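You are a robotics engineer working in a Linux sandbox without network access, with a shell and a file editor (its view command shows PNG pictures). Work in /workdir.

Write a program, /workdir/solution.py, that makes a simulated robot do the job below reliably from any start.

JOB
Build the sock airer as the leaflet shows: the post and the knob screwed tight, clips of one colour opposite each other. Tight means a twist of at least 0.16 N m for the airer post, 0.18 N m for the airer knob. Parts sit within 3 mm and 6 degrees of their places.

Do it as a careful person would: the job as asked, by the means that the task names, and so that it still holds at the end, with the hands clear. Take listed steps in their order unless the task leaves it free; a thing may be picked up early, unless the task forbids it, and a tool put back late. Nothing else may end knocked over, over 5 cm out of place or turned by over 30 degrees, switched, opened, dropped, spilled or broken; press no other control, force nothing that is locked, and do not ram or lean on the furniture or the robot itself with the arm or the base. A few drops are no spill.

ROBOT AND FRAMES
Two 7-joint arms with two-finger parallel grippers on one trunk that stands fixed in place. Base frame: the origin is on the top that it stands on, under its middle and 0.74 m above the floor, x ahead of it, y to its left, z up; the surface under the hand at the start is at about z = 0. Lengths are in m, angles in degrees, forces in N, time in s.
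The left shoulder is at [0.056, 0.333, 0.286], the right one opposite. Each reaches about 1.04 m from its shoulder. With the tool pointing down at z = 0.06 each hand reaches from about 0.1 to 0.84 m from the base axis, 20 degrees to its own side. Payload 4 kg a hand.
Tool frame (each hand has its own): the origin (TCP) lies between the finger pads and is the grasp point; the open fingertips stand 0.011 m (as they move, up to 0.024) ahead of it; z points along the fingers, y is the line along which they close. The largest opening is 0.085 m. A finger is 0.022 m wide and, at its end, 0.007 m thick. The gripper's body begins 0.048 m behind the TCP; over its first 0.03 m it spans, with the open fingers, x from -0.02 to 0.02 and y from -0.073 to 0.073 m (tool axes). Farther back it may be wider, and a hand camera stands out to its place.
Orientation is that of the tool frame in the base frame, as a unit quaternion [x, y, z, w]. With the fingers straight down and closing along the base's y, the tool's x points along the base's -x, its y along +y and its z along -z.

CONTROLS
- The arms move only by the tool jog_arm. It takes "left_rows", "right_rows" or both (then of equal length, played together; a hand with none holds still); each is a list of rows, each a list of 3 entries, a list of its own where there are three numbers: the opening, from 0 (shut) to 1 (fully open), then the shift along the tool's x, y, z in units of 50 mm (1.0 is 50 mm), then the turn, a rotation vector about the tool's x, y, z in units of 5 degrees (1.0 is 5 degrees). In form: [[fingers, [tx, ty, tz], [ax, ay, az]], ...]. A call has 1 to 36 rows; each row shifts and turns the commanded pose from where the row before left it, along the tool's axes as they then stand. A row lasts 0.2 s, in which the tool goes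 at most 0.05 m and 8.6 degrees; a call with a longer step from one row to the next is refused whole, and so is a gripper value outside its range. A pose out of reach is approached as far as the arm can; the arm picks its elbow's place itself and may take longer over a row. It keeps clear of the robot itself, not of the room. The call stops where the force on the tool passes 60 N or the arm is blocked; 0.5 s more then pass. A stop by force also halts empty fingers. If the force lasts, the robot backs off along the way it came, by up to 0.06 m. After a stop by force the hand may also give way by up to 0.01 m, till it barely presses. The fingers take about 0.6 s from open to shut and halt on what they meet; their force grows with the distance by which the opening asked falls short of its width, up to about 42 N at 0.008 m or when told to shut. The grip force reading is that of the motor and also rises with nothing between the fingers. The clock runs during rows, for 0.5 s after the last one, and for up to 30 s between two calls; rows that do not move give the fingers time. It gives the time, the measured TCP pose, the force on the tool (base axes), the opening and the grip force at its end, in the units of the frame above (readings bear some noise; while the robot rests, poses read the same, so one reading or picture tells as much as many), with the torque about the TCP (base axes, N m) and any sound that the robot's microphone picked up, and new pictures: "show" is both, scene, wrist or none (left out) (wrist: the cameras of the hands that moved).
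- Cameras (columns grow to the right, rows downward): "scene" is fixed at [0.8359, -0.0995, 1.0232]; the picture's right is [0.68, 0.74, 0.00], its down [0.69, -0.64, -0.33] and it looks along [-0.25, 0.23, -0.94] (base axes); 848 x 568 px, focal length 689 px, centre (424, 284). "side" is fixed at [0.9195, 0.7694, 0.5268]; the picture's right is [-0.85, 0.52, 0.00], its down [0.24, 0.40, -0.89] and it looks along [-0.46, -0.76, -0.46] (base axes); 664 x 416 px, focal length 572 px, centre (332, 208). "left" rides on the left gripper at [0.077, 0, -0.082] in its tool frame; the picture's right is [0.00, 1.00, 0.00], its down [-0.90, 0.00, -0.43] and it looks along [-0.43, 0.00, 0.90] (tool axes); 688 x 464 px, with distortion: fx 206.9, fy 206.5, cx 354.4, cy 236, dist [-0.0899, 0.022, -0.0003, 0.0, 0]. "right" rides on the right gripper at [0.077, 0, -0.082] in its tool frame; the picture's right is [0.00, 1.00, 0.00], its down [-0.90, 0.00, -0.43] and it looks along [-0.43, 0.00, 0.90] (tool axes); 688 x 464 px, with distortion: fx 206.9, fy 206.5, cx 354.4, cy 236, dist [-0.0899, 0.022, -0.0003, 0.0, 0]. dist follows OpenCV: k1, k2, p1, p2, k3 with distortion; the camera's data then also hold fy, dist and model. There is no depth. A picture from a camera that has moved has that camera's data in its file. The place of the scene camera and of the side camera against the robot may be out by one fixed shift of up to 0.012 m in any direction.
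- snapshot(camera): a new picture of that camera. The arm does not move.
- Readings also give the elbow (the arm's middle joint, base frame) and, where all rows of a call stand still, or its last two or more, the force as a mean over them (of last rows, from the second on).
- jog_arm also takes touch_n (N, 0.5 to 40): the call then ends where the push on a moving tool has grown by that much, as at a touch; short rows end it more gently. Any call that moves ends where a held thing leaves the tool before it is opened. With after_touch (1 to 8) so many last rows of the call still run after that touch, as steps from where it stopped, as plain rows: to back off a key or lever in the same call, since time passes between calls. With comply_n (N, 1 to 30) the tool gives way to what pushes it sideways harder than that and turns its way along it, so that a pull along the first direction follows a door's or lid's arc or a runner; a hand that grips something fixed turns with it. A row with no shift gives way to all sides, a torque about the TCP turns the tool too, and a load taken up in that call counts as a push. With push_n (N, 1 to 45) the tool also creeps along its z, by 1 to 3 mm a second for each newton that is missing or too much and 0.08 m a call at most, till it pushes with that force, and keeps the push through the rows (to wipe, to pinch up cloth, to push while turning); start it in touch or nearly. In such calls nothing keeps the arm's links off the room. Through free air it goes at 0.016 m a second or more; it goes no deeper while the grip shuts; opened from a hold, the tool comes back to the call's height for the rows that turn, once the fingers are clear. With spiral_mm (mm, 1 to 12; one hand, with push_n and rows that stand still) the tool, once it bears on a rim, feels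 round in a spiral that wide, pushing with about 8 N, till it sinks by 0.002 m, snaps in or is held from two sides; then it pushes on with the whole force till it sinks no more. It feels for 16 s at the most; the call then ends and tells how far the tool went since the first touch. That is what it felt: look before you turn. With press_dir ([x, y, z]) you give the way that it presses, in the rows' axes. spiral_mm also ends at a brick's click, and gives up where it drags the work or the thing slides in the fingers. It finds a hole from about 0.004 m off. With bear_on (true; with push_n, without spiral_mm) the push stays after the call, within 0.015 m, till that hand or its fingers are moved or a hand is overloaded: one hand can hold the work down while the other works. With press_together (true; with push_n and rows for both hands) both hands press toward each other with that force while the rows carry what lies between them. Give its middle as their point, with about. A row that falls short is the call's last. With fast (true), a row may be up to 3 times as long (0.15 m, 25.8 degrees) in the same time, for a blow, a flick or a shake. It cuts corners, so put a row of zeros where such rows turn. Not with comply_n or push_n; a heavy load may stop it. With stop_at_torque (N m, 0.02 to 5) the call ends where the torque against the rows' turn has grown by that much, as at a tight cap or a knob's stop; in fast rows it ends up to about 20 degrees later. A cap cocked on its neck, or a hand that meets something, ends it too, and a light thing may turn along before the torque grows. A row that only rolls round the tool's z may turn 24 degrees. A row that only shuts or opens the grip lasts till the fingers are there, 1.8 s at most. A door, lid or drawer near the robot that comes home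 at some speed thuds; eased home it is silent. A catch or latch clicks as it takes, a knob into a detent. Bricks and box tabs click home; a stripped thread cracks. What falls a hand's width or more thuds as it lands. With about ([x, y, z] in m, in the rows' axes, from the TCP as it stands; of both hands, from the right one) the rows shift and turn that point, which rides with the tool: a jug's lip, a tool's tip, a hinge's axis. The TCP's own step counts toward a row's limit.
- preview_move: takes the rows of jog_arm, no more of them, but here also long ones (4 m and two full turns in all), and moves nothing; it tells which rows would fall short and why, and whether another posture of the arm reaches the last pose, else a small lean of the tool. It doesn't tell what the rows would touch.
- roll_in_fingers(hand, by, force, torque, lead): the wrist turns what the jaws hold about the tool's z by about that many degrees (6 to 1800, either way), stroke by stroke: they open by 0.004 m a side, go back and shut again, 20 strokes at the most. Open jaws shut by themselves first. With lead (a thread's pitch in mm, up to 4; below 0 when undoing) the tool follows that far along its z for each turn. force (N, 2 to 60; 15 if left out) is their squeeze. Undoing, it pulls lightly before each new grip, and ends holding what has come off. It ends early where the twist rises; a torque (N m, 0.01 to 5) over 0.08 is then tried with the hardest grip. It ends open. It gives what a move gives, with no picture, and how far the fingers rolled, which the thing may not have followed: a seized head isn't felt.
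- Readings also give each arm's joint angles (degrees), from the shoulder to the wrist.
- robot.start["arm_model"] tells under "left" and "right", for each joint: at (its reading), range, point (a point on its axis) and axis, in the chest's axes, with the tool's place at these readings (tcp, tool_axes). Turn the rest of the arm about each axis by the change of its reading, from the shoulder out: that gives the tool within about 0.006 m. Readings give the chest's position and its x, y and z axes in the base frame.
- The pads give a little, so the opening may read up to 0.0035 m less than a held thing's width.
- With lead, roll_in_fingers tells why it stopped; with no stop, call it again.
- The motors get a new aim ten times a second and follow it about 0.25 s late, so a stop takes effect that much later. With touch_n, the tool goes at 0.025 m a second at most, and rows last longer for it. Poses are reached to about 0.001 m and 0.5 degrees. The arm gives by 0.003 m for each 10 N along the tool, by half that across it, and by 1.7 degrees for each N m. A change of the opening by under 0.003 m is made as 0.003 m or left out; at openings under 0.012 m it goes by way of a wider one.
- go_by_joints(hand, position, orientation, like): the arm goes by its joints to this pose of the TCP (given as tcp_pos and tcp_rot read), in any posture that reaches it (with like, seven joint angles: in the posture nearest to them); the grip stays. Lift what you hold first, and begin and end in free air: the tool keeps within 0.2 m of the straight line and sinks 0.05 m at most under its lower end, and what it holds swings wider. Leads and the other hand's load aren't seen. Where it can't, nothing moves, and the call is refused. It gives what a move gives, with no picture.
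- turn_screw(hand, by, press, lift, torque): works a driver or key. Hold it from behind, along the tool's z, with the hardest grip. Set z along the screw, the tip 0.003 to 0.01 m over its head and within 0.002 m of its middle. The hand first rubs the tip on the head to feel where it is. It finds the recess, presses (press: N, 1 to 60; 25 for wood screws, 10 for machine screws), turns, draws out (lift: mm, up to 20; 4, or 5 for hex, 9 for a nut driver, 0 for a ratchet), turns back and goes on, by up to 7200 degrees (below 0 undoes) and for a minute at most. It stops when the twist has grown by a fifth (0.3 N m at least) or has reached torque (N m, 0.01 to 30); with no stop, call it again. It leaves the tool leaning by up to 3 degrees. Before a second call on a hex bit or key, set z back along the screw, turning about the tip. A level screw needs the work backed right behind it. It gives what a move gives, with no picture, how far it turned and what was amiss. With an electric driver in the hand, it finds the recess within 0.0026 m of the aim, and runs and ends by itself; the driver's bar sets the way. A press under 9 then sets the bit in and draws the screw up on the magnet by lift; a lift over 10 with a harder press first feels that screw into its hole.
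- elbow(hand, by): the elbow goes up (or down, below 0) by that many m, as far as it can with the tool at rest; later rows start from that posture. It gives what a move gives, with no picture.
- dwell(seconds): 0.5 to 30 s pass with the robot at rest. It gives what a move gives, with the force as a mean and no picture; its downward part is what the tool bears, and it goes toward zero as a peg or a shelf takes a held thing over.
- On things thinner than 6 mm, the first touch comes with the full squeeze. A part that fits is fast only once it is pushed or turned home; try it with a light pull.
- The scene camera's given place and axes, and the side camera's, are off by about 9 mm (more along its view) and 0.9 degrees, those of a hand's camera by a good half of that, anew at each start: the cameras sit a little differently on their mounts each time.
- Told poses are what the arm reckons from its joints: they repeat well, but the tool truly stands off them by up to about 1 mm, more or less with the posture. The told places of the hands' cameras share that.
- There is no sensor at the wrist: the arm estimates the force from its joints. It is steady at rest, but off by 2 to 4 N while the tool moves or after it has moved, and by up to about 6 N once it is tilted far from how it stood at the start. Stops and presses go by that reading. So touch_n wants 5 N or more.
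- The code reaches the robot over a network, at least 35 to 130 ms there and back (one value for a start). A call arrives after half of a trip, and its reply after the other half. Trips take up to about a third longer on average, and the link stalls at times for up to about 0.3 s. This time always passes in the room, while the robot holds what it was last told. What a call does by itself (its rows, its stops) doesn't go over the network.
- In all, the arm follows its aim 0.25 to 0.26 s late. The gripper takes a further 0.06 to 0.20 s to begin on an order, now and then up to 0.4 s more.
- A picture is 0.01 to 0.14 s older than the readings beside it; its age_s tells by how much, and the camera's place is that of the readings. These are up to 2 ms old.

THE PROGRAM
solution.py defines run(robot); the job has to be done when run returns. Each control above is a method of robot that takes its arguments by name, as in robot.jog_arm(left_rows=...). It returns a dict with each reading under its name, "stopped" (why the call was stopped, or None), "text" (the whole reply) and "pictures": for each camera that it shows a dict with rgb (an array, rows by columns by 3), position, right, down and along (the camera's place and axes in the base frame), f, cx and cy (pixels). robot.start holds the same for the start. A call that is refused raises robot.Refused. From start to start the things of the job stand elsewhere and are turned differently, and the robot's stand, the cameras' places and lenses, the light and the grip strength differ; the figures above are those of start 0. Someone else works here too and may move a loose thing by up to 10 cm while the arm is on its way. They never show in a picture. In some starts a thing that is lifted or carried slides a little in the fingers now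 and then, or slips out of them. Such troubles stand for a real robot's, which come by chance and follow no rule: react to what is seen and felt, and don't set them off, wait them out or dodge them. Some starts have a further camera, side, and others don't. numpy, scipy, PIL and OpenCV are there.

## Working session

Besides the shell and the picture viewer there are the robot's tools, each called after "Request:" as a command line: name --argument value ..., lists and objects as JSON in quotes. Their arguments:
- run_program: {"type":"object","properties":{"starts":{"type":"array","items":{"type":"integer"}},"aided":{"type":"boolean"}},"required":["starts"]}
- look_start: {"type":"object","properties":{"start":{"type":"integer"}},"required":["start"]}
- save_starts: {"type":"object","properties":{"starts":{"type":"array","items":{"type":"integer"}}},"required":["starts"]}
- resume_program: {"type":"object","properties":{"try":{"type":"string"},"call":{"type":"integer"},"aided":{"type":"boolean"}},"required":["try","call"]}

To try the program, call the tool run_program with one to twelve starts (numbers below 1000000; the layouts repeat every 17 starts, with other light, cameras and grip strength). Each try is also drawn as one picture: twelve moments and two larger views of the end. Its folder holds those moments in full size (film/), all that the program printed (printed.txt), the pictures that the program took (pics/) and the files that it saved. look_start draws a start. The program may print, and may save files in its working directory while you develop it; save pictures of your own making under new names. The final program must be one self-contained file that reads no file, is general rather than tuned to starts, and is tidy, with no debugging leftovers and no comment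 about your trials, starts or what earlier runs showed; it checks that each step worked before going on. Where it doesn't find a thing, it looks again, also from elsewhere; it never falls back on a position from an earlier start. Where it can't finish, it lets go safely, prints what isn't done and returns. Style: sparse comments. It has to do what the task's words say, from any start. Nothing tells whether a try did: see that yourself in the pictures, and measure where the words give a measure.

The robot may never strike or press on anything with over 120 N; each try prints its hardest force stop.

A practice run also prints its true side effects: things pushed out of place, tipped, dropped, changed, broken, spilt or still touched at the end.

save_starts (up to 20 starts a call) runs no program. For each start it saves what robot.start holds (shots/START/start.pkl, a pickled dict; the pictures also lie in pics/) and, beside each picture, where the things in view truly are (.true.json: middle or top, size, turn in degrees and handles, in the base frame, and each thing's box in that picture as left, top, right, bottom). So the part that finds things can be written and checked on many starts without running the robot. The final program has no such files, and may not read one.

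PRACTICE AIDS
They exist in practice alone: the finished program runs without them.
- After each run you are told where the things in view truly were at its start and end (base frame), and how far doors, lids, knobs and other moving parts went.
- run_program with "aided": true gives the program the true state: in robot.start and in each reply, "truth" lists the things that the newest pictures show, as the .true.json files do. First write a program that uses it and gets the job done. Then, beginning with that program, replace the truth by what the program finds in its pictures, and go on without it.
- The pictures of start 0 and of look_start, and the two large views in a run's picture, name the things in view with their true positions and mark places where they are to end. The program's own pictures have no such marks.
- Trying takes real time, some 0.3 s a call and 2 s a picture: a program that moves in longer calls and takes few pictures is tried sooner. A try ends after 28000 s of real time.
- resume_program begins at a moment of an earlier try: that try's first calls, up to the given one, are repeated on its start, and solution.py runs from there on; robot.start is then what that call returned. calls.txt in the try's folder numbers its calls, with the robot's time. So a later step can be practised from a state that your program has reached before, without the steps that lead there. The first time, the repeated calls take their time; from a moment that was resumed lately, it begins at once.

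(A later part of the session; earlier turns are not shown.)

```bash
cd /workdir && sed -n 425,480p runs/047_start302/calls.txt; ls runs/047_start302/pics | sed -n 150,200p
```

```text
425 715.8 s snapshot
426 717.3 s jog_arm
427 718.6 s jog_arm
428 719.6 s jog_arm
429 721.0 s jog_arm
430 722.1 s dwell
431 722.2 s snapshot
432 723.3 s jog_arm
433 724.3 s jog_arm
434 725.4 s dwell
435 725.5 s snapshot
436 726.6 s jog_arm
437 727.9 s jog_arm
438 728.9 s jog_arm
439 731.6 s jog_arm
440 732.9 s jog_arm
441 795.8 s roll_in_fingers
442 822.1 s roll_in_fingers
443 823.1 s jog_arm
444 824.5 s jog_arm
445 825.4 s jog_arm
446 826.8 s jog_arm
447 827.9 s dwell
448 828.0 s snapshot
449 832.3 s jog_arm
450 833.5 s dwell
451 833.5 s snapshot
452 835.1 s jog_arm
453 838.0 s jog_arm
454 839.0 s jog_arm
455 841.5 s jog_arm
456 842.9 s jog_arm
457 844.6 s jog_arm
458 846.0 s jog_arm
459 854.1 s jog_arm
460 855.5 s jog_arm
461 856.9 s jog_arm
462 857.8 s jog_arm
463 859.0 s dwell
464 859.0 s snapshot
465 860.1 s jog_arm
466 863.0 s jog_arm
467 867.4 s jog_arm
468 868.6 s jog_arm
469 869.7 s dwell
470 869.8 s snapshot
471 873.5 s jog_arm
472 874.4 s jog_arm
473 875.5 s dwell
474 875.6 s snapshot
475 879.4 s jog_arm
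476 880.7 s jog_arm
477 881.9 s dwell
478 881.9 s snapshot
479 883.4 s jog_arm
480 885.2 s jog_arm
382_left.png
387_left.json
387_left.png
395_left.json
395_left.png
401_right.json
401_right.png
405_right.json
405_right.png
410_right.json
410_right.png
418_right.json
418_right.png
422_right.json
422_right.png
427_right.json
427_right.png
433_right.json
433_right.png
437_right.json
437_right.png
442_right.json
442_right.png
448_right.json
448_right.png
455_right.json
455_right.png
459_right.json
459_right.png
464_right.json
464_right.png
468_right.json
468_right.png
474_right.json
474_right.png
478_right.json
478_right.png
492_right.json
492_right.png
495_right.json
495_right.png
509_right.json
509_right.png
515_left.json
515_left.png
519_left.json
519_left.png
523_left.json
523_left.png
529_left.json
529_left.png
```

```bash
cd /workdir && cat src/a_core.py
```

```text
"""Builds the sock airer. Lengths are in mm, angles in degrees, poses are 4x4 matrices."""
import itertools
from contextlib import suppress
from functools import partial

import cv2
import numpy as np
from scipy.spatial.transform import Rotation

inv = np.linalg.inv
norm = np.linalg.norm


class Trouble(Exception):
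    """A step did not work out."""


# ---------------------------------------------------------------- geometry

def frame(at, axes=np.eye(3)):
    pose = np.eye(4)
    pose[:3, :3], pose[:3, 3] = axes, at
    return pose


def shift(x=0.0, y=0.0, z=0.0):
    return frame((x, y, z))


def twist(six):
    return frame(six[:3], Rotation.from_rotvec(np.radians(six[3:])).as_matrix())


def untwist(pose):
    return np.r_[pose[:3, 3], np.degrees(Rotation.from_matrix(pose[:3, :3]).as_rotvec())]


def yaw(angle):
    return twist([0, 0, 0, 0, 0, angle])


def pitch(angle):
    return twist([0, 0, 0, 0, angle, 0])


def place(xy, z, heading=0.0):
    return frame((xy[0], xy[1], z)) @ yaw(heading)


def carry(pose, points):
    return np.asarray(points) @ pose[:3, :3].T + pose[:3, 3]


def bearing(vector):
    return np.degrees(np.arctan2(vector[1], vector[0]))


def wrap(angle, period=360):
    return (angle + period / 2) % period - period / 2


def tilt(pose):
    return np.degrees(np.arccos(np.clip(pose[2, 2], -1, 1)))


def pointing(at, heading, lean=0.0):
    """Tool pose with the fingers down; the camera trails the heading and a lean raises it."""
    return frame(at) @ yaw(heading) @ pitch(180 + lean)


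# ---------------------------------------------------------------- shapes

class Shape:
    """The edges and the bulk of a thing, in its own frame."""

    def __init__(self):
        self.fixed, self.lathes, self.boxes = [np.zeros((0, 6))], [], []

    def line(self, start, end, step=2.0):
        start, run = np.array(start, float), np.subtract(end, start)
        count = max(2, int(norm(run) / step))
        along = np.linspace(1.5, norm(run) - 1.5, count)[:, None] / norm(run)
        self.fixed.append(np.c_[start + along * run, np.tile(run / norm(run), (count, 1))])
        return self

    def loop(self, corners):
        for start, end in zip(corners, corners[1:] + corners[:1]):
            self.line(start, end)
        return self

    def square(self, x, y, z, half):
        return self.loop([(x + a * half, y + b * half, z) for a, b in ((1, 1), (-1, 1), (-1, -1), (1, -1))])

    @staticmethod
    def circle(radius, z, x=0.0):
        turn = np.linspace(0, 2 * np.pi, int(np.clip(4 * radius, 20, 140)), endpoint=False)
        c, s = np.cos(turn), np.sin(turn)
        return np.c_[x + radius * c, radius * s, z + 0 * c, -s, c, 0 * c]

    def ring(self, radius, z, x=0.0):
        self.fixed.append(self.circle(radius, z, x))
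        return self

    def join(self, other, pose):
        """Takes over the fixed edges of another shape."""
        for rows in other.fixed:
            self.fixed.append(np.c_[carry(pose, rows[:, :3]), rows[:, 3:] @ pose[:3, :3].T])
        return self

    def lathe(self, *profile, x=0.0):
        """A round body, given as (radius, z) from the bottom up; its outline counts as edges."""
        self.lathes.append((np.array(profile, float), x))
        return self

    def box(self, low, high):
        self.boxes.append((np.array(low, float), np.array(high, float)))
        return self

    def crown(self, radius):
        """Points round the top of the round body."""
        return self.circle(radius, self.lathes[0][0][-1, 1])[:, :3]

    def outline(self, eye):
        for profile, x in self.lathes:
            off = eye[:2] - (x, 0)
            closed = np.r_[[(0, profile[0, 1])], profile, [(0, profile[-1, 1])]]
            steps = np.diff(closed, axis=0)
            for (radius, z), before, after in zip(profile, steps, steps[1:]):
                rim = self.circle(radius, z, x)
                outward = np.c_[rim[:, 4], -rim[:, 3]] @ off - radius
                facing = [dz * outward - dr * (eye[2] - z) > 0 for dr, dz in (before, after)]
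                yield rim[facing[0] != facing[1]]
                if after[1] > 3.5:
                    slope = after[0] / after[1]
                    rise = np.arange(1.5, after[1] - 1, 2.0)
                    r = radius + slope * rise
                    cosine = (r + slope * (eye[2] - z - rise)) / max(norm(off), 1e-6)
                    r, rise, cosine = (v[np.abs(cosine) < 0.98] for v in (r, rise, cosine))
                    for side in (-1, 1):
                        turn = np.arctan2(off[1], off[0]) + side * np.arccos(cosine)
                        c, s = np.cos(turn), np.sin(turn)
                        yield np.c_[x + r * c, r * s, z + rise, slope * c, slope * s, 1 + 0 * c]

    def edges(self, eye):
        """Points and directions of the edges, as far as the eye's place decides on them."""
        rows = np.concatenate(self.fixed + list(self.outline(eye)))
        return rows[:, :3], rows[:, 3:]

    def contains(self, points, skin=0.25):
        inside = np.zeros(points.shape[:-1], bool)
        for low, high in self.boxes:
            inside |= ((points > low + skin) & (points < high - skin)).all(-1)
        for profile, x in self.lathes:
            limit = np.minimum(*(np.interp(points[..., 2] + dz, profile[:, 1], profile[:, 0], 0, 0)
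                                 for dz in (-skin, skin)))
            inside |= np.hypot(points[..., 0] - x, points[..., 1]) < limit - skin
        return inside


def finger_reach(gap):
    """How far the fingertips stand ahead of the TCP."""
    return np.sqrt(57.15 ** 2 - (gap / 2 - 5.6) ** 2) - 32.8


def gripper_shape(gap):
    shape, tip, half = Shape(), finger_reach(gap), gap / 2
    for low, high in ((half - 0.5, half + 9), (-half - 9, -half + 0.5)):
        shape.box((-12, low, -60), (12, high, tip + 0.5))
    for low, high in ((half + 6, half + 17), (-half - 17, -half - 6)):
        shape.box((-10, low, -60), (10, high, tip - 15))
    for low, high in ((half + 1, half + 40), (-half - 40, -half - 1)):
        shape.box((-20, low, -60), (20, high, tip - 42))
    return shape.box((-22, -75, -130), (22, 75, -47))


# ---------------------------------------------------------------- seeing

TABLE_COLOUR = np.array([100, 120, 108], np.float32)
COLOURS = {  # hue, saturation and value, once the table is balanced to TABLE_COLOUR
    'teal': ((168, 0.33, 25), (196, 1, 999)),
    'yellow': ((46, 0.42, 80), (68, 1, 999)),
    'wood': ((28, 0.30, 70), (46, 0.70, 999)),
    'white': ((0, 0, 158), (360, 0.2, 999)),
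    'grey': ((172, 0.06, 35), (250, 0.45, 150)),
}
TINTS = {'orange': (1, 0, -1), 'blue': (-1, 0, 1)}  # what is left of the caps' colours even in glare
AREA = np.array([(300, -640), (720, 640)])
CELL = 1.5
JOINT_DOUBT = [0.05, 0.05, 0.05, 0.05, 0.2, 0.2, 0.05]


def camera_pose(picture):
    axes = np.array([picture['right'], picture['down'], picture['along']]).T
    return frame(1000 * np.array(picture['position']), Rotation.from_matrix(axes).as_matrix())


class View:
    """One picture of a hand camera."""

    def __init__(self, picture, hand):
        self.told, self.joints, self.tool_at = camera_pose(picture), hand.joints, hand.pose_at
        self.allow_for(hand.errors)
        self.depth_doubt = 0 if hand.errors.any() else 15
        self.tool = self.pose @ inv(hand.bracket @ twist(hand.errors[:6]))
        self.screens = [(gripper_shape(hand.gap), self.tool)]
        self.focal = np.array([picture['f'], picture.get('fy', picture['f'])])
        self.centre = np.array([picture['cx'], picture['cy']])
        self.lens = np.array(picture.get('dist', np.zeros(5)), float)
        self.rgb = picture['rgb'].astype(np.float32)
        top = cv2.blur(self.plan(0), (3, 3))[30:220:2, ::2]
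        lit = top[top.min(2) > 35]
        if len(lit) > 200:
            green = np.log(lit) @ (-1, 2, -1)
            table = lit[np.abs(green - np.sort(green)[int(0.85 * len(lit))]) < 0.07]
            self.rgb *= TABLE_COLOUR / np.median(table, axis=0)
        glare = np.clip((picture['rgb'].astype(np.float32) - 240) / 12, 0, 1)
        self.rgb += glare * (self.rgb.max(2, keepdims=True) - self.rgb)
        smooth = cv2.GaussianBlur(self.rgb, (0, 0), 0.6)
        self.dv, self.du = np.gradient(smooth, axis=(0, 1))
        uu, vv, uv = ((a * b).mean(2) for a, b in ((self.du, self.du), (self.dv, self.dv), (self.du, self.dv)))
        size = np.sqrt(uu + vv) + 1e-3
        self.grain = cv2.GaussianBlur(np.dstack([uu - vv, 2 * uv]) / (size * (size + 7))[..., None], (0, 0), 0.7)

    def allow_for(self, errors):
        """errors: how the camera is off on its mount (six numbers), then how the joints' readings are (seven)."""
        arm = self.tool_at(self.joints + errors[6:]) @ inv(self.tool_at(self.joints))
        self.pose = arm @ self.told @ twist(errors[:6])

    def pixels(self, points):
        seen = (np.asarray(points) - self.pose[:3, 3]) @ self.pose[:3, :3]
        flat = np.clip(seen[..., :2] / np.maximum(seen[..., 2:], 1.0), -9, 9)
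        x, y = flat[..., 0], flat[..., 1]
        k1, k2, p1, p2, k3 = self.lens
        r = x * x + y * y
        gain = 1 + r * (k1 + r * (k2 + r * k3))
        bent = [x * gain + 2 * p1 * x * y + p2 * (r + 2 * x * x), y * gain + p1 * (r + 2 * y * y) + 2 * p2 * x * y]
        return np.stack(bent, -1) * self.focal + self.centre

    def sample(self, image, pixels):
        pixels = np.clip(pixels, -9, 9999).astype(np.float32)
        return cv2.remap(image, pixels[..., 0], pixels[..., 1], cv2.INTER_CUBIC)

    def plan(self, z):
        """The work area at height z, as seen from above."""
        x, y = np.meshgrid(*(np.arange(low, high, CELL) for low, high in AREA.T), indexing='ij')
        return self.sample(self.rgb, self.pixels(np.dstack([x, y, z + 0 * x])))

    @staticmethod
    def coloured(rgb, colour):
        if colour in TINTS:
            return rgb @ TINTS[colour] > 26
        return cv2.inRange(cv2.cvtColor(np.maximum(rgb, 0), cv2.COLOR_RGB2HSV), *COLOURS[colour])

    def share(self, colour, points):
        """How many of these points show this colour, from 0 to 1."""
        return np.mean(self.coloured(self.sample(self.rgb, self.pixels(points)[None]), colour) > 0)

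    def blobs(self, colour, z, least, most):
        """Outlines of the patches of this colour and size (mm2) at height z, largest first."""
        mask = self.coloured(cv2.GaussianBlur(self.plan(z), (0, 0), 0.8), colour)
        mask = cv2.morphologyEx(mask, cv2.MORPH_OPEN, np.ones((2, 2), np.uint8))
        found = cv2.findContours(mask, cv2.RETR_EXTERNAL, cv2.CHAIN_APPROX_NONE)[0]
        found = [c for c in found if least < cv2.contourArea(c) * CELL ** 2 < most]
        found = [AREA[0] + CELL * c[:, 0, ::-1] for c in sorted(found, key=cv2.contourArea, reverse=True)]
        return [outline for outline in found if self.overlooks(outline.mean(0), z)]

    def overlooks(self, xy, z):
        return norm(xy - self.pose[:2, 3]) < 1.1 * (self.pose[2, 3] - z)

    def visible(self, points, things):
        eye = self.pose[:3, 3]
        ray = eye - points
        length = norm(ray, axis=1)[:, None]
        way = np.minimum(np.r_[0.7, 1.4, 2.2, 3:20:1.3, 20:300:3.0] / length, 1)
        path = points[:, None] + way[..., None] * ray[:, None]
        pixels = self.pixels(points)
        clear = ((pixels > 6) & (pixels < np.array(self.rgb.shape[1::-1]) - 7)).all(1)
        for shape, pose in self.screens + things:
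            clear &= ~shape.contains(carry(inv(pose), path)).any(1)
        return clear

    def edges(self, shape, pose, among):
        """The visible edge points of a shape and their normals in the picture."""
        points, along = shape.edges(carry(inv(pose), self.pose[:3, 3]))
        points, along = carry(pose, points), along @ pose[:3, :3].T
        keep = self.visible(points, [(shape, pose), *among])
        points, along = points[keep], along[keep]
        normal = (self.pixels(points + 0.1 * along) - self.pixels(points))[:, ::-1] * (1, -1)
        return points, normal / (norm(normal, axis=1)[:, None] + 1e-9)

    def trace(self, points, normal, reach):
        """Where the picture's edges lie near these points, their weight, and their bright side."""
        offsets = np.arange(-reach - 1.5, reach + 1.6, 0.25)
        base = self.pixels(points)
        slope = 0
        for aside in (-0.8, 0, 0.8):
            line = (base + aside * normal[:, ::-1] * (1, -1))[:, None] + offsets[:, None] * normal[:, None]
            slope += (self.sample(self.du, line) * normal[:, :1, None]
                      + self.sample(self.dv, line) * normal[:, 1:, None]) / 3
        size = np.sqrt((slope ** 2).mean(2))
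        peaks = (size >= np.roll(size, 1, 1)) & (size >= np.roll(size, -1, 1)) & (np.abs(offsets) <= reach)
        merit = size * peaks * np.exp(-(offsets / reach) ** 2)
        best, rows = merit.argmax(1), np.arange(len(points))
        height = size[rows, best] * (merit.max(1) > 0)
        crest = np.maximum(size - 0.7 * height[:, None], 0) * (np.abs(offsets - offsets[best, None]) < 1.3) + 1e-9
        found = base + ((crest @ offsets) / crest.sum(1))[:, None] * normal
        return found, np.where(height > 2, height / (height + 6), 0), np.sign(slope[rows, best].sum(1))


def oblong(outline):
    """Middle, heading of the long side, length and width of the box round an outline."""
    middle, sides, angle = cv2.minAreaRect(outline.astype(np.float32))
    return np.array(middle), angle + 90 * (sides[0] < sides[1]), max(sides), min(sides)


def search(shape, pose, views, span, about, among=()):
    """The pose within +-span, along and round the axes of about, whose edges the views show best."""
    seen = []
    for view in views:
        points, normal = view.edges(shape, pose, among)
        every = 1 + len(points) // 130
        points, (u, v) = points[::every], normal[::every].T
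        if len(points):
            seen.append((view, carry(inv(about), points), np.c_[u * u - v * v, 2 * u * v]))
    if not seen or not np.any(span):
        return pose
    sweep = np.zeros(6)
    for (view, local, _), axis in itertools.product(seen, np.flatnonzero(span)):
        moved = view.pixels(carry(about @ twist(np.eye(6)[axis]), local)) - view.pixels(carry(about, local))
        sweep[axis] = max(sweep[axis], np.median(norm(moved, axis=1)) * span[axis])
    stride = 1.4
    while np.prod(2 * np.ceil(sweep / stride) + 1) > 20000:
        stride *= 1.1
    counts = np.ceil(sweep / stride).astype(int)
    grid = np.array(list(itertools.product(*(np.linspace(-s, s, 2 * n + 1) for s, n in zip(span, counts)))))
    turns = Rotation.from_rotvec(np.radians(grid[:, 3:])).as_matrix()
    score = -0.02 * ((grid / np.maximum(span, 1e-9)) ** 2).sum(1)
    for view, local, weights in seen:
        for start in range(0, len(grid), 2000):
            part = slice(start, start + 2000)
            moved = local @ turns[part].transpose(0, 2, 1) + grid[part, None, :3]
            grain = view.sample(view.grain, view.pixels(carry(about, moved)))
            score[part] += (grain * weights).sum((1, 2)) / sum(len(s[1]) for s in seen)
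    return about @ twist(grid[score.argmax()]) @ inv(about) @ pose


def fit(shape, pose, views, sigma, span=np.zeros(6), about=None, among=(), errors=None):
    """Fits a shape's edges to the views; gives its pose and the share of the edges that are there.

    sigma is how far the pose may be off along and round the axes of about (the shape's own if left out).
    The errors of the camera and the arm, if given, are fitted as well, in place.
    """
    about = pose if about is None else about
    sigma, origin = np.array(sigma, float), inv(about) @ pose
    free = np.flatnonzero(sigma)
    six = untwist(inv(about) @ search(shape, pose, views, np.array(span, float), about, among) @ inv(origin))
    state = np.r_[six[free], 0, [] if errors is None else errors]
    spread = np.r_[sigma[free], 0.3, [] if errors is None else [6] * 3 + [0.6] * 3 + JOINT_DOUBT]

    def unpack(state):
        six[free] = state[:len(free)]
        if errors is not None:
            errors[:] = state[-len(errors):]
            for view in views:
                view.allow_for(errors)
        return about @ twist(six) @ origin

    def misses(state):
        pose = unpack(state)
        return np.concatenate([((view.pixels(carry(pose, local)) - found) * normal).sum(1) - state[len(free)] * side
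                               for view, local, normal, found, side in traced])

    for reach in (3.5, 2.5, 1.5, 1.25):
        pose, traced, weights = unpack(state), [], []
        for view in views:
            points, normal = view.edges(shape, pose, among)
            if len(points):
                found, weight, side = view.trace(points, normal, reach)
                traced.append((view, carry(inv(pose), points), normal, found, side))
                weights.append(weight)
        if sum(map(len, weights)) < 12:
            return pose, 0.0
        weights, miss = np.concatenate(weights), misses(state)
        slopes = np.array([(misses(state + 0.01 * unit) - miss) / 0.01 for unit in np.eye(len(state))])
        step = np.zeros(len(state))
        for _ in range(8):
            stray = 4 * (miss + step @ slopes) / reach
            trust = 500 * len(traced) / len(miss) * weights ** 2 / (1 + stray ** 2) ** 1.5
            step = -np.linalg.solve((slopes * trust) @ slopes.T + np.diag(spread ** -2),
                                    slopes @ (trust * miss) + state / spread ** 2)
        state = state + step
    return unpack(state), float(np.mean((weights > 0) & (np.abs(misses(state)) < 0.7)))
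```

```bash
cd /workdir && cat dev.py stub.sh lg.sh verdict.py t_skew.py dv.py tru.py build.py
```

```text
# development harness: runs src/*.py with logging, saved views and checkpoints
import sys,glob,pickle,re,time,traceback,os
import numpy as np
sys.path.insert(0,'/workdir')
np.set_printoptions(precision=2,suppress=True,linewidth=220)
G={}
ROOT='/workdir/src'
def load():
    for f in sorted(glob.glob(ROOT+'/[a-z]_*.py')): exec(compile(open(f).read(),f,'exec'),G)
    return G
LOG=[]; STATE={'calls':0,'time':0,'pics':0}
def extra(r): return ' | '.join(l for l in r['text'].split('\n') if l and not re.match(r'(left|right)_|chest|time',l))[:400]
def fmt(a):
    if isinstance(a,dict) and 'text' in a: return extra(a)
    if isinstance(a,(float,np.floating)): return f'{a:.2f}'
    return str(a)
def log(*a):
    LOG.append(f"[{STATE['calls']} t{STATE['time']:.0f} p{STATE['pics']}] "+' '.join(map(fmt,a)))
    open('log.txt','a').write(LOG[-1]+'\n')
class Wrap:
    def __init__(s,r): s._r=r; s.start=r.start; s.Refused=r.Refused
    def __getattr__(s,n):
        f=getattr(s._r,n)
        def g(**k):
            STATE['calls']+=1; r=f(**k); STATE['time']=r.get('time',STATE['time'])
            if n=='dwell': pass
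            elif n!='snapshot':
                h='left' if 'left_rows' in k or k.get('hand')=='left' else 'right'
                o={a:b for a,b in k.items() if 'rows' not in a and a not in('hand','position','orientation','like','press_dir')}
                log('   ',n,h[0],len(k.get(h+'_rows',[])),o or '',np.array(r[h+'_tcp_pos'])*1000,'F',r[h+'_force'],'Tz',r[h+'_torque'][2],'w',round(r[h+'_width']*1000,1),'q',np.round(r[h+'_joint angles']).astype(int),r['stopped'] or '',*( [r] if re.search('sound|heard|thud|click|crack',r['text']) else []))
            else: STATE['last']=r
            return r
        return g
def instrument():
    G['note']=lambda *a:log('NOTE',*a)
    H=G['Hand']; snap=H.snap
    def mysnap(self):
        v=snap(self); STATE['pics']+=1; v.n=STATE['pics']; p=dict(STATE['last']['pictures'][self.side]); p.pop('rgb')
        pickle.dump(dict(pic=p,jpg=G['cv2'].imencode('.png',STATE['last']['pictures'][self.side]['rgb'])[1],tool=self.pose,bracket=self.bracket,gap=self.gap,mount=self.errors.copy(),side=self.side,joints=self.joints,truth=STATE['last'].get('truth')),open(f'v{v.n:03d}.pkl','wb')); return v
    H.snap=mysnap
    fit=G['fit']; names={id(v):k for k,v in G.items() if isinstance(v,G['Shape'])}
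    def myfit(shape,pose,views,sigma,*a,**k):
        p,s=fit(shape,pose,views,sigma,*a,**k); d=G['untwist'](np.linalg.inv(pose)@p)
        log('  fit',names.get(id(shape),'CROSS'),[v.n for v in views],f'{s:.2f}',p[:3,3],'tilt',G['tilt'](p),'hd',G['bearing'](p[:2,0]),'d',d,*(['mount',k['errors']] if k.get('errors') is not None else []))
        FITS.append((names.get(id(shape),'CROSS'),[v.n for v in views],p,s,pose)); return p,s
    G['fit']=myfit
FITS=[]
def pack(job):
    names={id(v):k for k,v in G.items() if isinstance(v,G['Shape'])}
    d={k:v for k,v in job.__dict__.items() if k not in('left','right','built','mark','cross','dice')}; d['mark']=(names.get(id(job.mark[0]),'CROSS'),job.mark[1])
    d['built']=[(names[id(s)],p) for s,p in getattr(job,'built',[])]
    d['hands']={h:{k:getattr(getattr(job,h),k) for k in('errors','opening','bracket','skew')} for h in('left','right')}
    return d
def make(robot,ck=None,at=None):
    load(); instrument()
    if ck:
        st=pickle.load(open(ck,'rb')); am=st['arm_model']; r=robot.dwell(seconds=0.5); r['arm_model']=am; r['pictures']={h:dict(position=[0,0,0],right=[1,0,0],down=[0,1,0],along=[0,0,1]) for h in('left','right')}; robot.start=r
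        STATE['calls']=(at or st['calls'])+1
    w=Wrap(robot); job=G['Job'](w)
    if ck:
        d=st['job']
        for h,v in d.pop('hands').items(): getattr(job,h).__dict__.update(v); getattr(job,h).read(r)
        b=d.pop('built'); job.__dict__.update(d); job.cross=G['cross_of'](job.arm_seats) if job.mark[0]=='CROSS' else None; job.mark=(G.get(job.mark[0],job.cross),job.mark[1])
        if b: job.built=[(G[n],p) for n,p in b]
    return job,w
def checkpoint(job,w,name):
    pickle.dump(dict(job=pack(job),calls=STATE['calls'],arm_model=w.start['arm_model']),open(f'ck_{name}.pkl','wb'))
def main(robot,first=0,last=99,ck=None,after=None,at=None):
    job,w=make(robot,ck,at)
    try:
        for i,(name,step) in enumerate(job.steps()):
            if first<=i<=last:
                checkpoint(job,w,i); log('STEP',i,name); job.persist(step)
            if i==last+1: checkpoint(job,w,i); log('STEP',i)
        if after: after(job,w)
    except Exception as e:
        log('FAIL',repr(e),traceback.format_exc().split('\n')[-7:-1] if not isinstance(e,G['Trouble']) else [l.strip()[-40:] for l in traceback.format_exc().split('\n') if 'File' in l])
    pickle.dump(FITS,open('fits.pkl','wb'))
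    print('\n'.join(l[:90] for l in LOG if re.search('FAIL',l))[:300])
def truth(): 
    return {x['name'].split()[-1]:x for x in (STATE['last'].get('truth') or []) if 'centre' in x}
def yaws(tag):
    T=truth(); arms=[round(G['wrap'](x['yaw']-T['hub']['yaw'],90)) for x in STATE['last']['truth'] if x['name']=='airer arm' and 'centre' in x] if 'hub' in T else ''
    log('EXP',tag,*[f"{k} {T[k]['yaw']:.0f}" for k in('foot','post','hub','disc','knob') if k in T],arms)
def knob_experiment(job,w):
    g=type('g',(),G); hand,heading=job.right,job.right.outward(job.axis)+240
    wire=g.loop_heading(job.look_at_airer(hand,heading),job.axis); yaws('before')
    job.grasp(hand,g.pinch((*job.axis,g.DISC_TOP+23.5),heading+g.wrap(wire-heading,180),4),4.5,16)
    for k in range(9):
        hand.play([hand.aim@g.yaw(a) for a in(1.5,3,4.5,5)]); hand.rest(); loaded=hand.torque[2]; aim=hand.aim
        hand.set_gap(20); free=hand.torque[2]; hand.snap(); yaws(f'step {k} twist {loaded-free:.2f}'); hand.aim=aim; hand.set_gap(0)
    hand.set_gap(20); press=dict(push_n=20,bear_on=True)
    for k in range(4):
        hand.play([hand.aim]*6,**press); hand.opening=0; hand.play([hand.aim]*4,**press); base=hand.torque[2]
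        hand.play([hand.aim@g.yaw(a) for a in np.arange(1,9)*1.5],stop_at_torque=0.9,**press); loaded=hand.torque[2]; st=bool(hand.stopped)
        hand.set_gap(20); free=hand.torque[2]; hand.snap(); yaws(f'press {k} twist {loaded-free:.2f} {loaded-base:.2f} {st}')
    hand.withdraw(); job.arm_skews(hand); yaws('end')
def skew_experiment(job,w):
    g=type('g',(),G); hand=job.right
    job.arm_skews(hand); yaws('rundown')
    for k in range(2):
        job.turn_knob(-120); sk=job.arm_skews(hand); yaws('eased')
        if k==0:
            h=min((job.left,job.right),key=lambda h:g.norm(h.shoulder[:2]-job.axis)); job.look_at_airer(h)
            bar=job.base()@g.ARM_SEATS[0]@g.shift(45,0,20)@g.yaw(5); heading=h.easy_heading(bar[:3,3],g.bearing(bar[:2,0])+np.array([0,180]))
            if job.grasp(h,g.pinch(g.carry(bar,(0,3,0)),heading,13),13,22): h.let_go(22)
            sk=job.arm_skews(hand); yaws('skewed')
        if np.abs(sk).max()>1.3: job.pinch_arms(sk); job.arm_skews(hand); yaws('pinched')
        job.turn_knob(120); job.arm_skews(hand); yaws('redone')
    for i,(name,step) in enumerate(job.steps()):
        if i>=14: checkpoint(job,w,i); log('STEP',i,name); job.persist(step)
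def leaflet(job,w):
    g=type('g',(),G); hand=job.right; job.make_way(hand); hand.set_gap(0)
    for y in (-170,-30,95):
        hand.travel(g.pointing((440,y+70,120),90),200)
        for x,z in ((385,35),(360,22)):
            tool=g.frame((x,y+70,z))@g.pitch(28)@g.pointing((0,0,0),90)
            hand.move(tool,15); hand.snap()
        hand.move(g.shift(60,0,90)@hand.aim)
def dropper(robot,plan,last,first=0,attempts=12):
    """plan: {shape name: (times, most calls)}; lets the part go at a random moment of its carry."""
    def hook(job,w):
        rng=np.random.default_rng(int(abs(np.sum(robot.start['right_tcp_pos']))*1e4)+int(np.sum(robot.start['pictures']['right']['rgb'][::9,::9])))
        H=G['Hand']; orig=H.call; G['ATTEMPTS']=attempts; todo={G[k]:list(rng.integers(1,n+1,t)) for k,(t,n) in plan.items()}
        def call(self,control,**k):
            q=todo.get(self.load)
            if control=='jog_arm' and q and 'push_n' not in k:
                q[0]-=1
                if q[0]<=0:
                    q.pop(0); key=self.side+'_rows'; rows=[list(r) for r in k[key]]; rows=rows[:rng.integers(1,len(rows)+1)+2]
                    for r in rows[-3:]: r[0]=min(1,(self.width+7)/85)
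                    orig(self,'jog_arm',**{key:rows}); orig(self,'jog_arm',**{key:[[0,[0,0,0],[0,0,0]]]*3}); log('NOTE DROP',self.pose[:3,3].round()); return
            orig(self,control,**k)
        H.call=call
        for i,(name,step) in enumerate(job.steps()):
            if first<=i<=last:
                checkpoint(job,w,i); log('STEP',i,name)
                try: job.persist(step)
                except G['Trouble'] as e:
                    log('FAIL',str(e)[:60]); job.give_up(); return
    main(robot,0,-1,after=hook)
#!/bin/bash
# freezes src for a dev run and writes the stub
d=/workdir/frozen/$(date +%d%H%M%S); mkdir -p $d; cp /workdir/src/*.py $d
cat > /workdir/solution.py <<E2
import sys
sys.path.insert(0,"/workdir")
import dev
dev.ROOT="$d"
def run(robot): dev.main(robot${1:+, $1})
E2
#!/bin/bash
# lg.sh RUN[.START] [first call [last call [grep [width]]]] : compact log
r=${1%%.*}; s=${1#*.}; [ "$s" = "$1" ] && s='*'
f=$(ls -d /workdir/runs/$(printf %03d $r)_start$s | head -1)/log.txt
awk -v a="${2:-0}" -v b="${3:-99999}" '{n=substr($1,2)+0} n>=a && n<=b' $f | sed -E 's/ +/ /g; s/\[ /[/g; s/ \]/]/g; s/jog_arm/j/; s/stopped in row ([0-9]+) \([a-z]+ hand\): the (force|torque)[^;]*;[^[]*/STOP\1 /; s/ tilt 0.00//' | grep -E "${4:-.}" | cut -c1-${5:-230}
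# verdict.py RUN : one line per start from the last saved truths + log
import sys,glob,pickle,re,numpy as np
wrap=lambda a,p:(a+p/2)%p-p/2
for d in sorted(glob.glob(f'runs/{int(sys.argv[1]):03d}_start*')):
    log=open(d+'/log.txt').read(); vs=sorted(glob.glob(d+'/v*.pkl')); t=pickle.load(open(vs[-1],'rb')).get('truth') or []
    T=[x for x in t if 'centre' in x]; hub=[x for x in T if x['name']=='airer hub']
    sk=[round(wrap(x['yaw']-hub[0]['yaw'],90)) for x in T if x['name']=='airer arm'] if hub else ''
    arms=[x for x in T if x['name']=='airer arm']; eye=lambda a:1000*np.array(a['centre'][:2])+38.5*np.array([np.cos(np.radians(a['yaw'])),np.sin(np.radians(a['yaw']))])
    near=lambda c:min(arms,key=lambda a:np.linalg.norm(eye(a)-1000*np.array(c['centre'][:2])))
    cl=[(round(wrap(c['yaw']-near(c)['yaw'],180)),round(np.linalg.norm(eye(near(c))-1000*np.array(c['centre'][:2])),1)) for c in T if 'clip' in c['name']] if arms else []
    sk=f"{sk} clips {[c[0] for c in cl]} off {max([c[1] for c in cl]+[0])}"
    steps=re.findall(r'STEP (\d+)',log); tr=[]; cur=0
    for l in log.split('\n'):
        m=re.search(r'STEP (\d+)',l)
        if m: cur=m[1]
        m=re.search(r'NOTE (TROUBLE|spiral|DROP) ?(.*)',l)
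        if m: tr.append(f"{cur}:{m[2][:34] if m[1]!='spiral' else 'spiral'}")
    print(d[5:],'FAIL' if 'FAIL' in log else 'ok','step',steps[-1],re.findall(r' t(\d+) ',log)[-1]+'s','skews',sk,len(re.findall('NOTE skews',log)),'|',' ; '.join(re.findall(r'NOTE twist (.*)',log)).replace('False','').replace('True','T'),'|',tr)
import glob,re,sys,numpy as np
for d in sorted(glob.glob('runs/03[2-9]_start*')+glob.glob('runs/0[4-9]*_start*')):
    try: log=open(d+'/log.txt').read()
    except: continue
    if len(sys.argv)>1 and d[5:8] not in sys.argv[1:]: continue
    m=re.search(r'STEP \d+ tightening the knob',log)
    if not m: continue
    P=r'NOTE skews \[(.*?)\] \[(.*?)\] (\S+)'
    a=re.findall(P,log[:m.start()]); b=re.findall(P,log[m.start():])
    if not a or not b: continue
    f=lambda s:np.array(s.split(),float)
    tw=re.findall(r'NOTE twist (\S+) (\S+) (\S+) (\S+)',log[m.start():])
    print(d[5:],'first',f(a[0][0]).round(1),'before',f(a[-1][0]).round(1),'change',(f(b[0][0])-f(a[-1][0])).round(1),'moved %.1f turned %.0f'%(np.linalg.norm(f(b[0][1])-f(a[-1][1])),float(b[0][2])-float(a[-1][2])),[(round(float(t[0])),round(float(t[1])-float(t[2]),2),t[3][0]) for t in tw])
import sys,pickle,glob,json,time
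for _f in sorted(glob.glob('/workdir/src/[a-z]_*.py')): exec(compile(open(_f).read(),_f,'exec'))
from mont import mont
CROSS=cross_of(ARM_SEATS)
np.set_printoptions(precision=2,suppress=True,linewidth=200)
def snap(run,name,cam,mount=np.zeros(6)):
    r=pickle.load(open(f'/workdir/runs/{run}/snap_{name}.pkl','rb'))
    tool=frame(1000*np.array(r[cam+'_tcp_pos']),Rotation.from_quat(r[cam+'_tcp_rot']).as_matrix())
    return View(r['pictures'][cam],inv(tool)@camera_pose(r['pictures'][cam]),1000*r[cam+'_width'],mount)
def overlay(v,items,size=440,pad=12,among=()):
    P=np.concatenate([v.pixels(v.edges(s,p,among)[0]) for s,p in items]+[np.zeros((0,2))])
    if not len(P): P=np.array([[0,0],[680,460.]])
    c=(P.min(0)+P.max(0))/2; h=(P.max(0)-P.min(0)).max()/2+pad; k=size/(2*h)
    M=np.array([[k,0,size/2-k*c[0]],[0,k,size/2-k*c[1]]])
    im=np.clip(cv2.warpAffine(v.rgb,M,(size,size),flags=cv2.INTER_CUBIC),0,255).astype(np.uint8)[:,:,::-1].copy()
    for p in P@M[:,:2].T+M[:,2]: cv2.circle(im,(int(p[0]*16),int(p[1]*16)),16,(0,0,255),-1,cv2.LINE_AA,4)
    return im
def merit(shape,pose,V,among=()):
    t=n=0
    for v in V:
        P,N=v.edges(shape,pose,among)
        if not len(P): continue
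        f,w,_=v.trace(P,N,1.5); m=((v.pixels(P)-f)*N).sum(1); t+=(w*np.exp(-(m/.5)**2)).sum(); n+=len(P)
    return t/n
def tune(make,x,items,sigma,steps=(1,.5,.25,.12)):
    x=np.array(x,float); items=[list(i) for i in items]
    def f(x):
        s=make(*x); return np.mean([merit(s,fit(s,p,V,sigma)[0] if refit else p,V) for p,V in items])
    for st in steps:
        for rep in range(2):
            for i in items: i[0]=fit(make(*x),i[0],i[1],sigma)[0]
            refit=False; b=f(x)
            for k in range(len(x)):
                for d in(st,-st):
                    for _ in range(3):
                        y=x.copy(); y[k]+=d; c=f(y)
                        if c>b: x,b=y,c
                        else: break
        print(st,x,round(b,3))
    return x,[i[0] for i in items]
def rundir(n):
    r,_,s=str(n).partition('.'); return glob.glob(f'/workdir/runs/{int(r):03d}_start{s or "*"}')[0]
def view(run,n,mount=None):
    d=pickle.load(open(f'{rundir(run)}/v{n:03d}.pkl','rb')); p=d['pic']; p['rgb']=cv2.imdecode(d['jpg'],1)
    h=Hand.__new__(Hand); h.model=pickle.load(open(f'{rundir(run)}/ck_0.pkl','rb'))['arm_model'][d['side']]; h.chest=np.array([0,0,285.8])
    m=d['mount'] if mount is None else mount; h.errors=np.r_[m,np.zeros(13-len(m))]; h.bracket,h.gap,h.joints=d['bracket'],d['gap'],d['joints']
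    v=View(p,h); v.n=n; v.raw=p['rgb']; v.truth=d.get('truth'); v.side=d['side']; return v
def fits(run): return pickle.load(open(f'{rundir(run)}/fits.pkl','rb'))
def show(run,ns,cols=3,size=440,out='view/a.png',pad=25):
    F=fits(run); ims=[]
    for n in ns:
        v=view(run,abs(n)); L={}
        for name,vs,p,s,_ in F:
            if abs(n) in vs and (name not in L or s>=L[name][1]-.06): L[name]=(p,s)
        im=overlay(v,[(globals()[k],p) for k,(p,s) in L.items()] if n>0 else [],size,pad)
        cv2.putText(im,f'{abs(n)} '+' '.join(f'{k} {s:.2f}' for k,(p,s) in L.items()),(4,16),0,.5,(0,255,255),1); ims.append(im)
    mont(ims,out,cols)
if __name__=='__main__': show(sys.argv[1],[int(a) for a in sys.argv[2:]])
# tru.py RUN.START name-regex [first last]: prints the true place of things in the saved views whenever it changes
import sys,pickle,glob,re,numpy as np
r,_,s=sys.argv[1].partition('.'); d=glob.glob(f'/workdir/runs/{int(r):03d}_start{s or "*"}')[0]; last={}
for f in sorted(glob.glob(d+'/v*.pkl')):
    n=int(f[-7:-4])
    if len(sys.argv)>3 and not int(sys.argv[3])<=n<=int(sys.argv[4]): continue
    t=pickle.load(open(f,'rb')).get('truth') or []
    if isinstance(t,dict): t=t['things']
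    for x in t:
        if 'centre' in x and re.search(sys.argv[2],x['name']):
            k=(x['name'],tuple(x['centre']),x.get('yaw'))
            if k not in last: print(n,x['name'],x['centre'],x.get('yaw'),x.get('size'))
            last[k]=1
# joins src/*.py into one self-contained file
import glob,re,sys
s=''.join(open(f).read() for f in sorted(glob.glob('/workdir/src/[a-z]_*.py')))
s=re.sub(r'(?m)^ *note\(.*\)\n','',s)
s=s.replace("except Trouble as trouble:\n                if attempt","except Trouble:\n                if attempt")
open(sys.argv[1] if len(sys.argv)>1 else '/workdir/solution.py','w').write(s)
```

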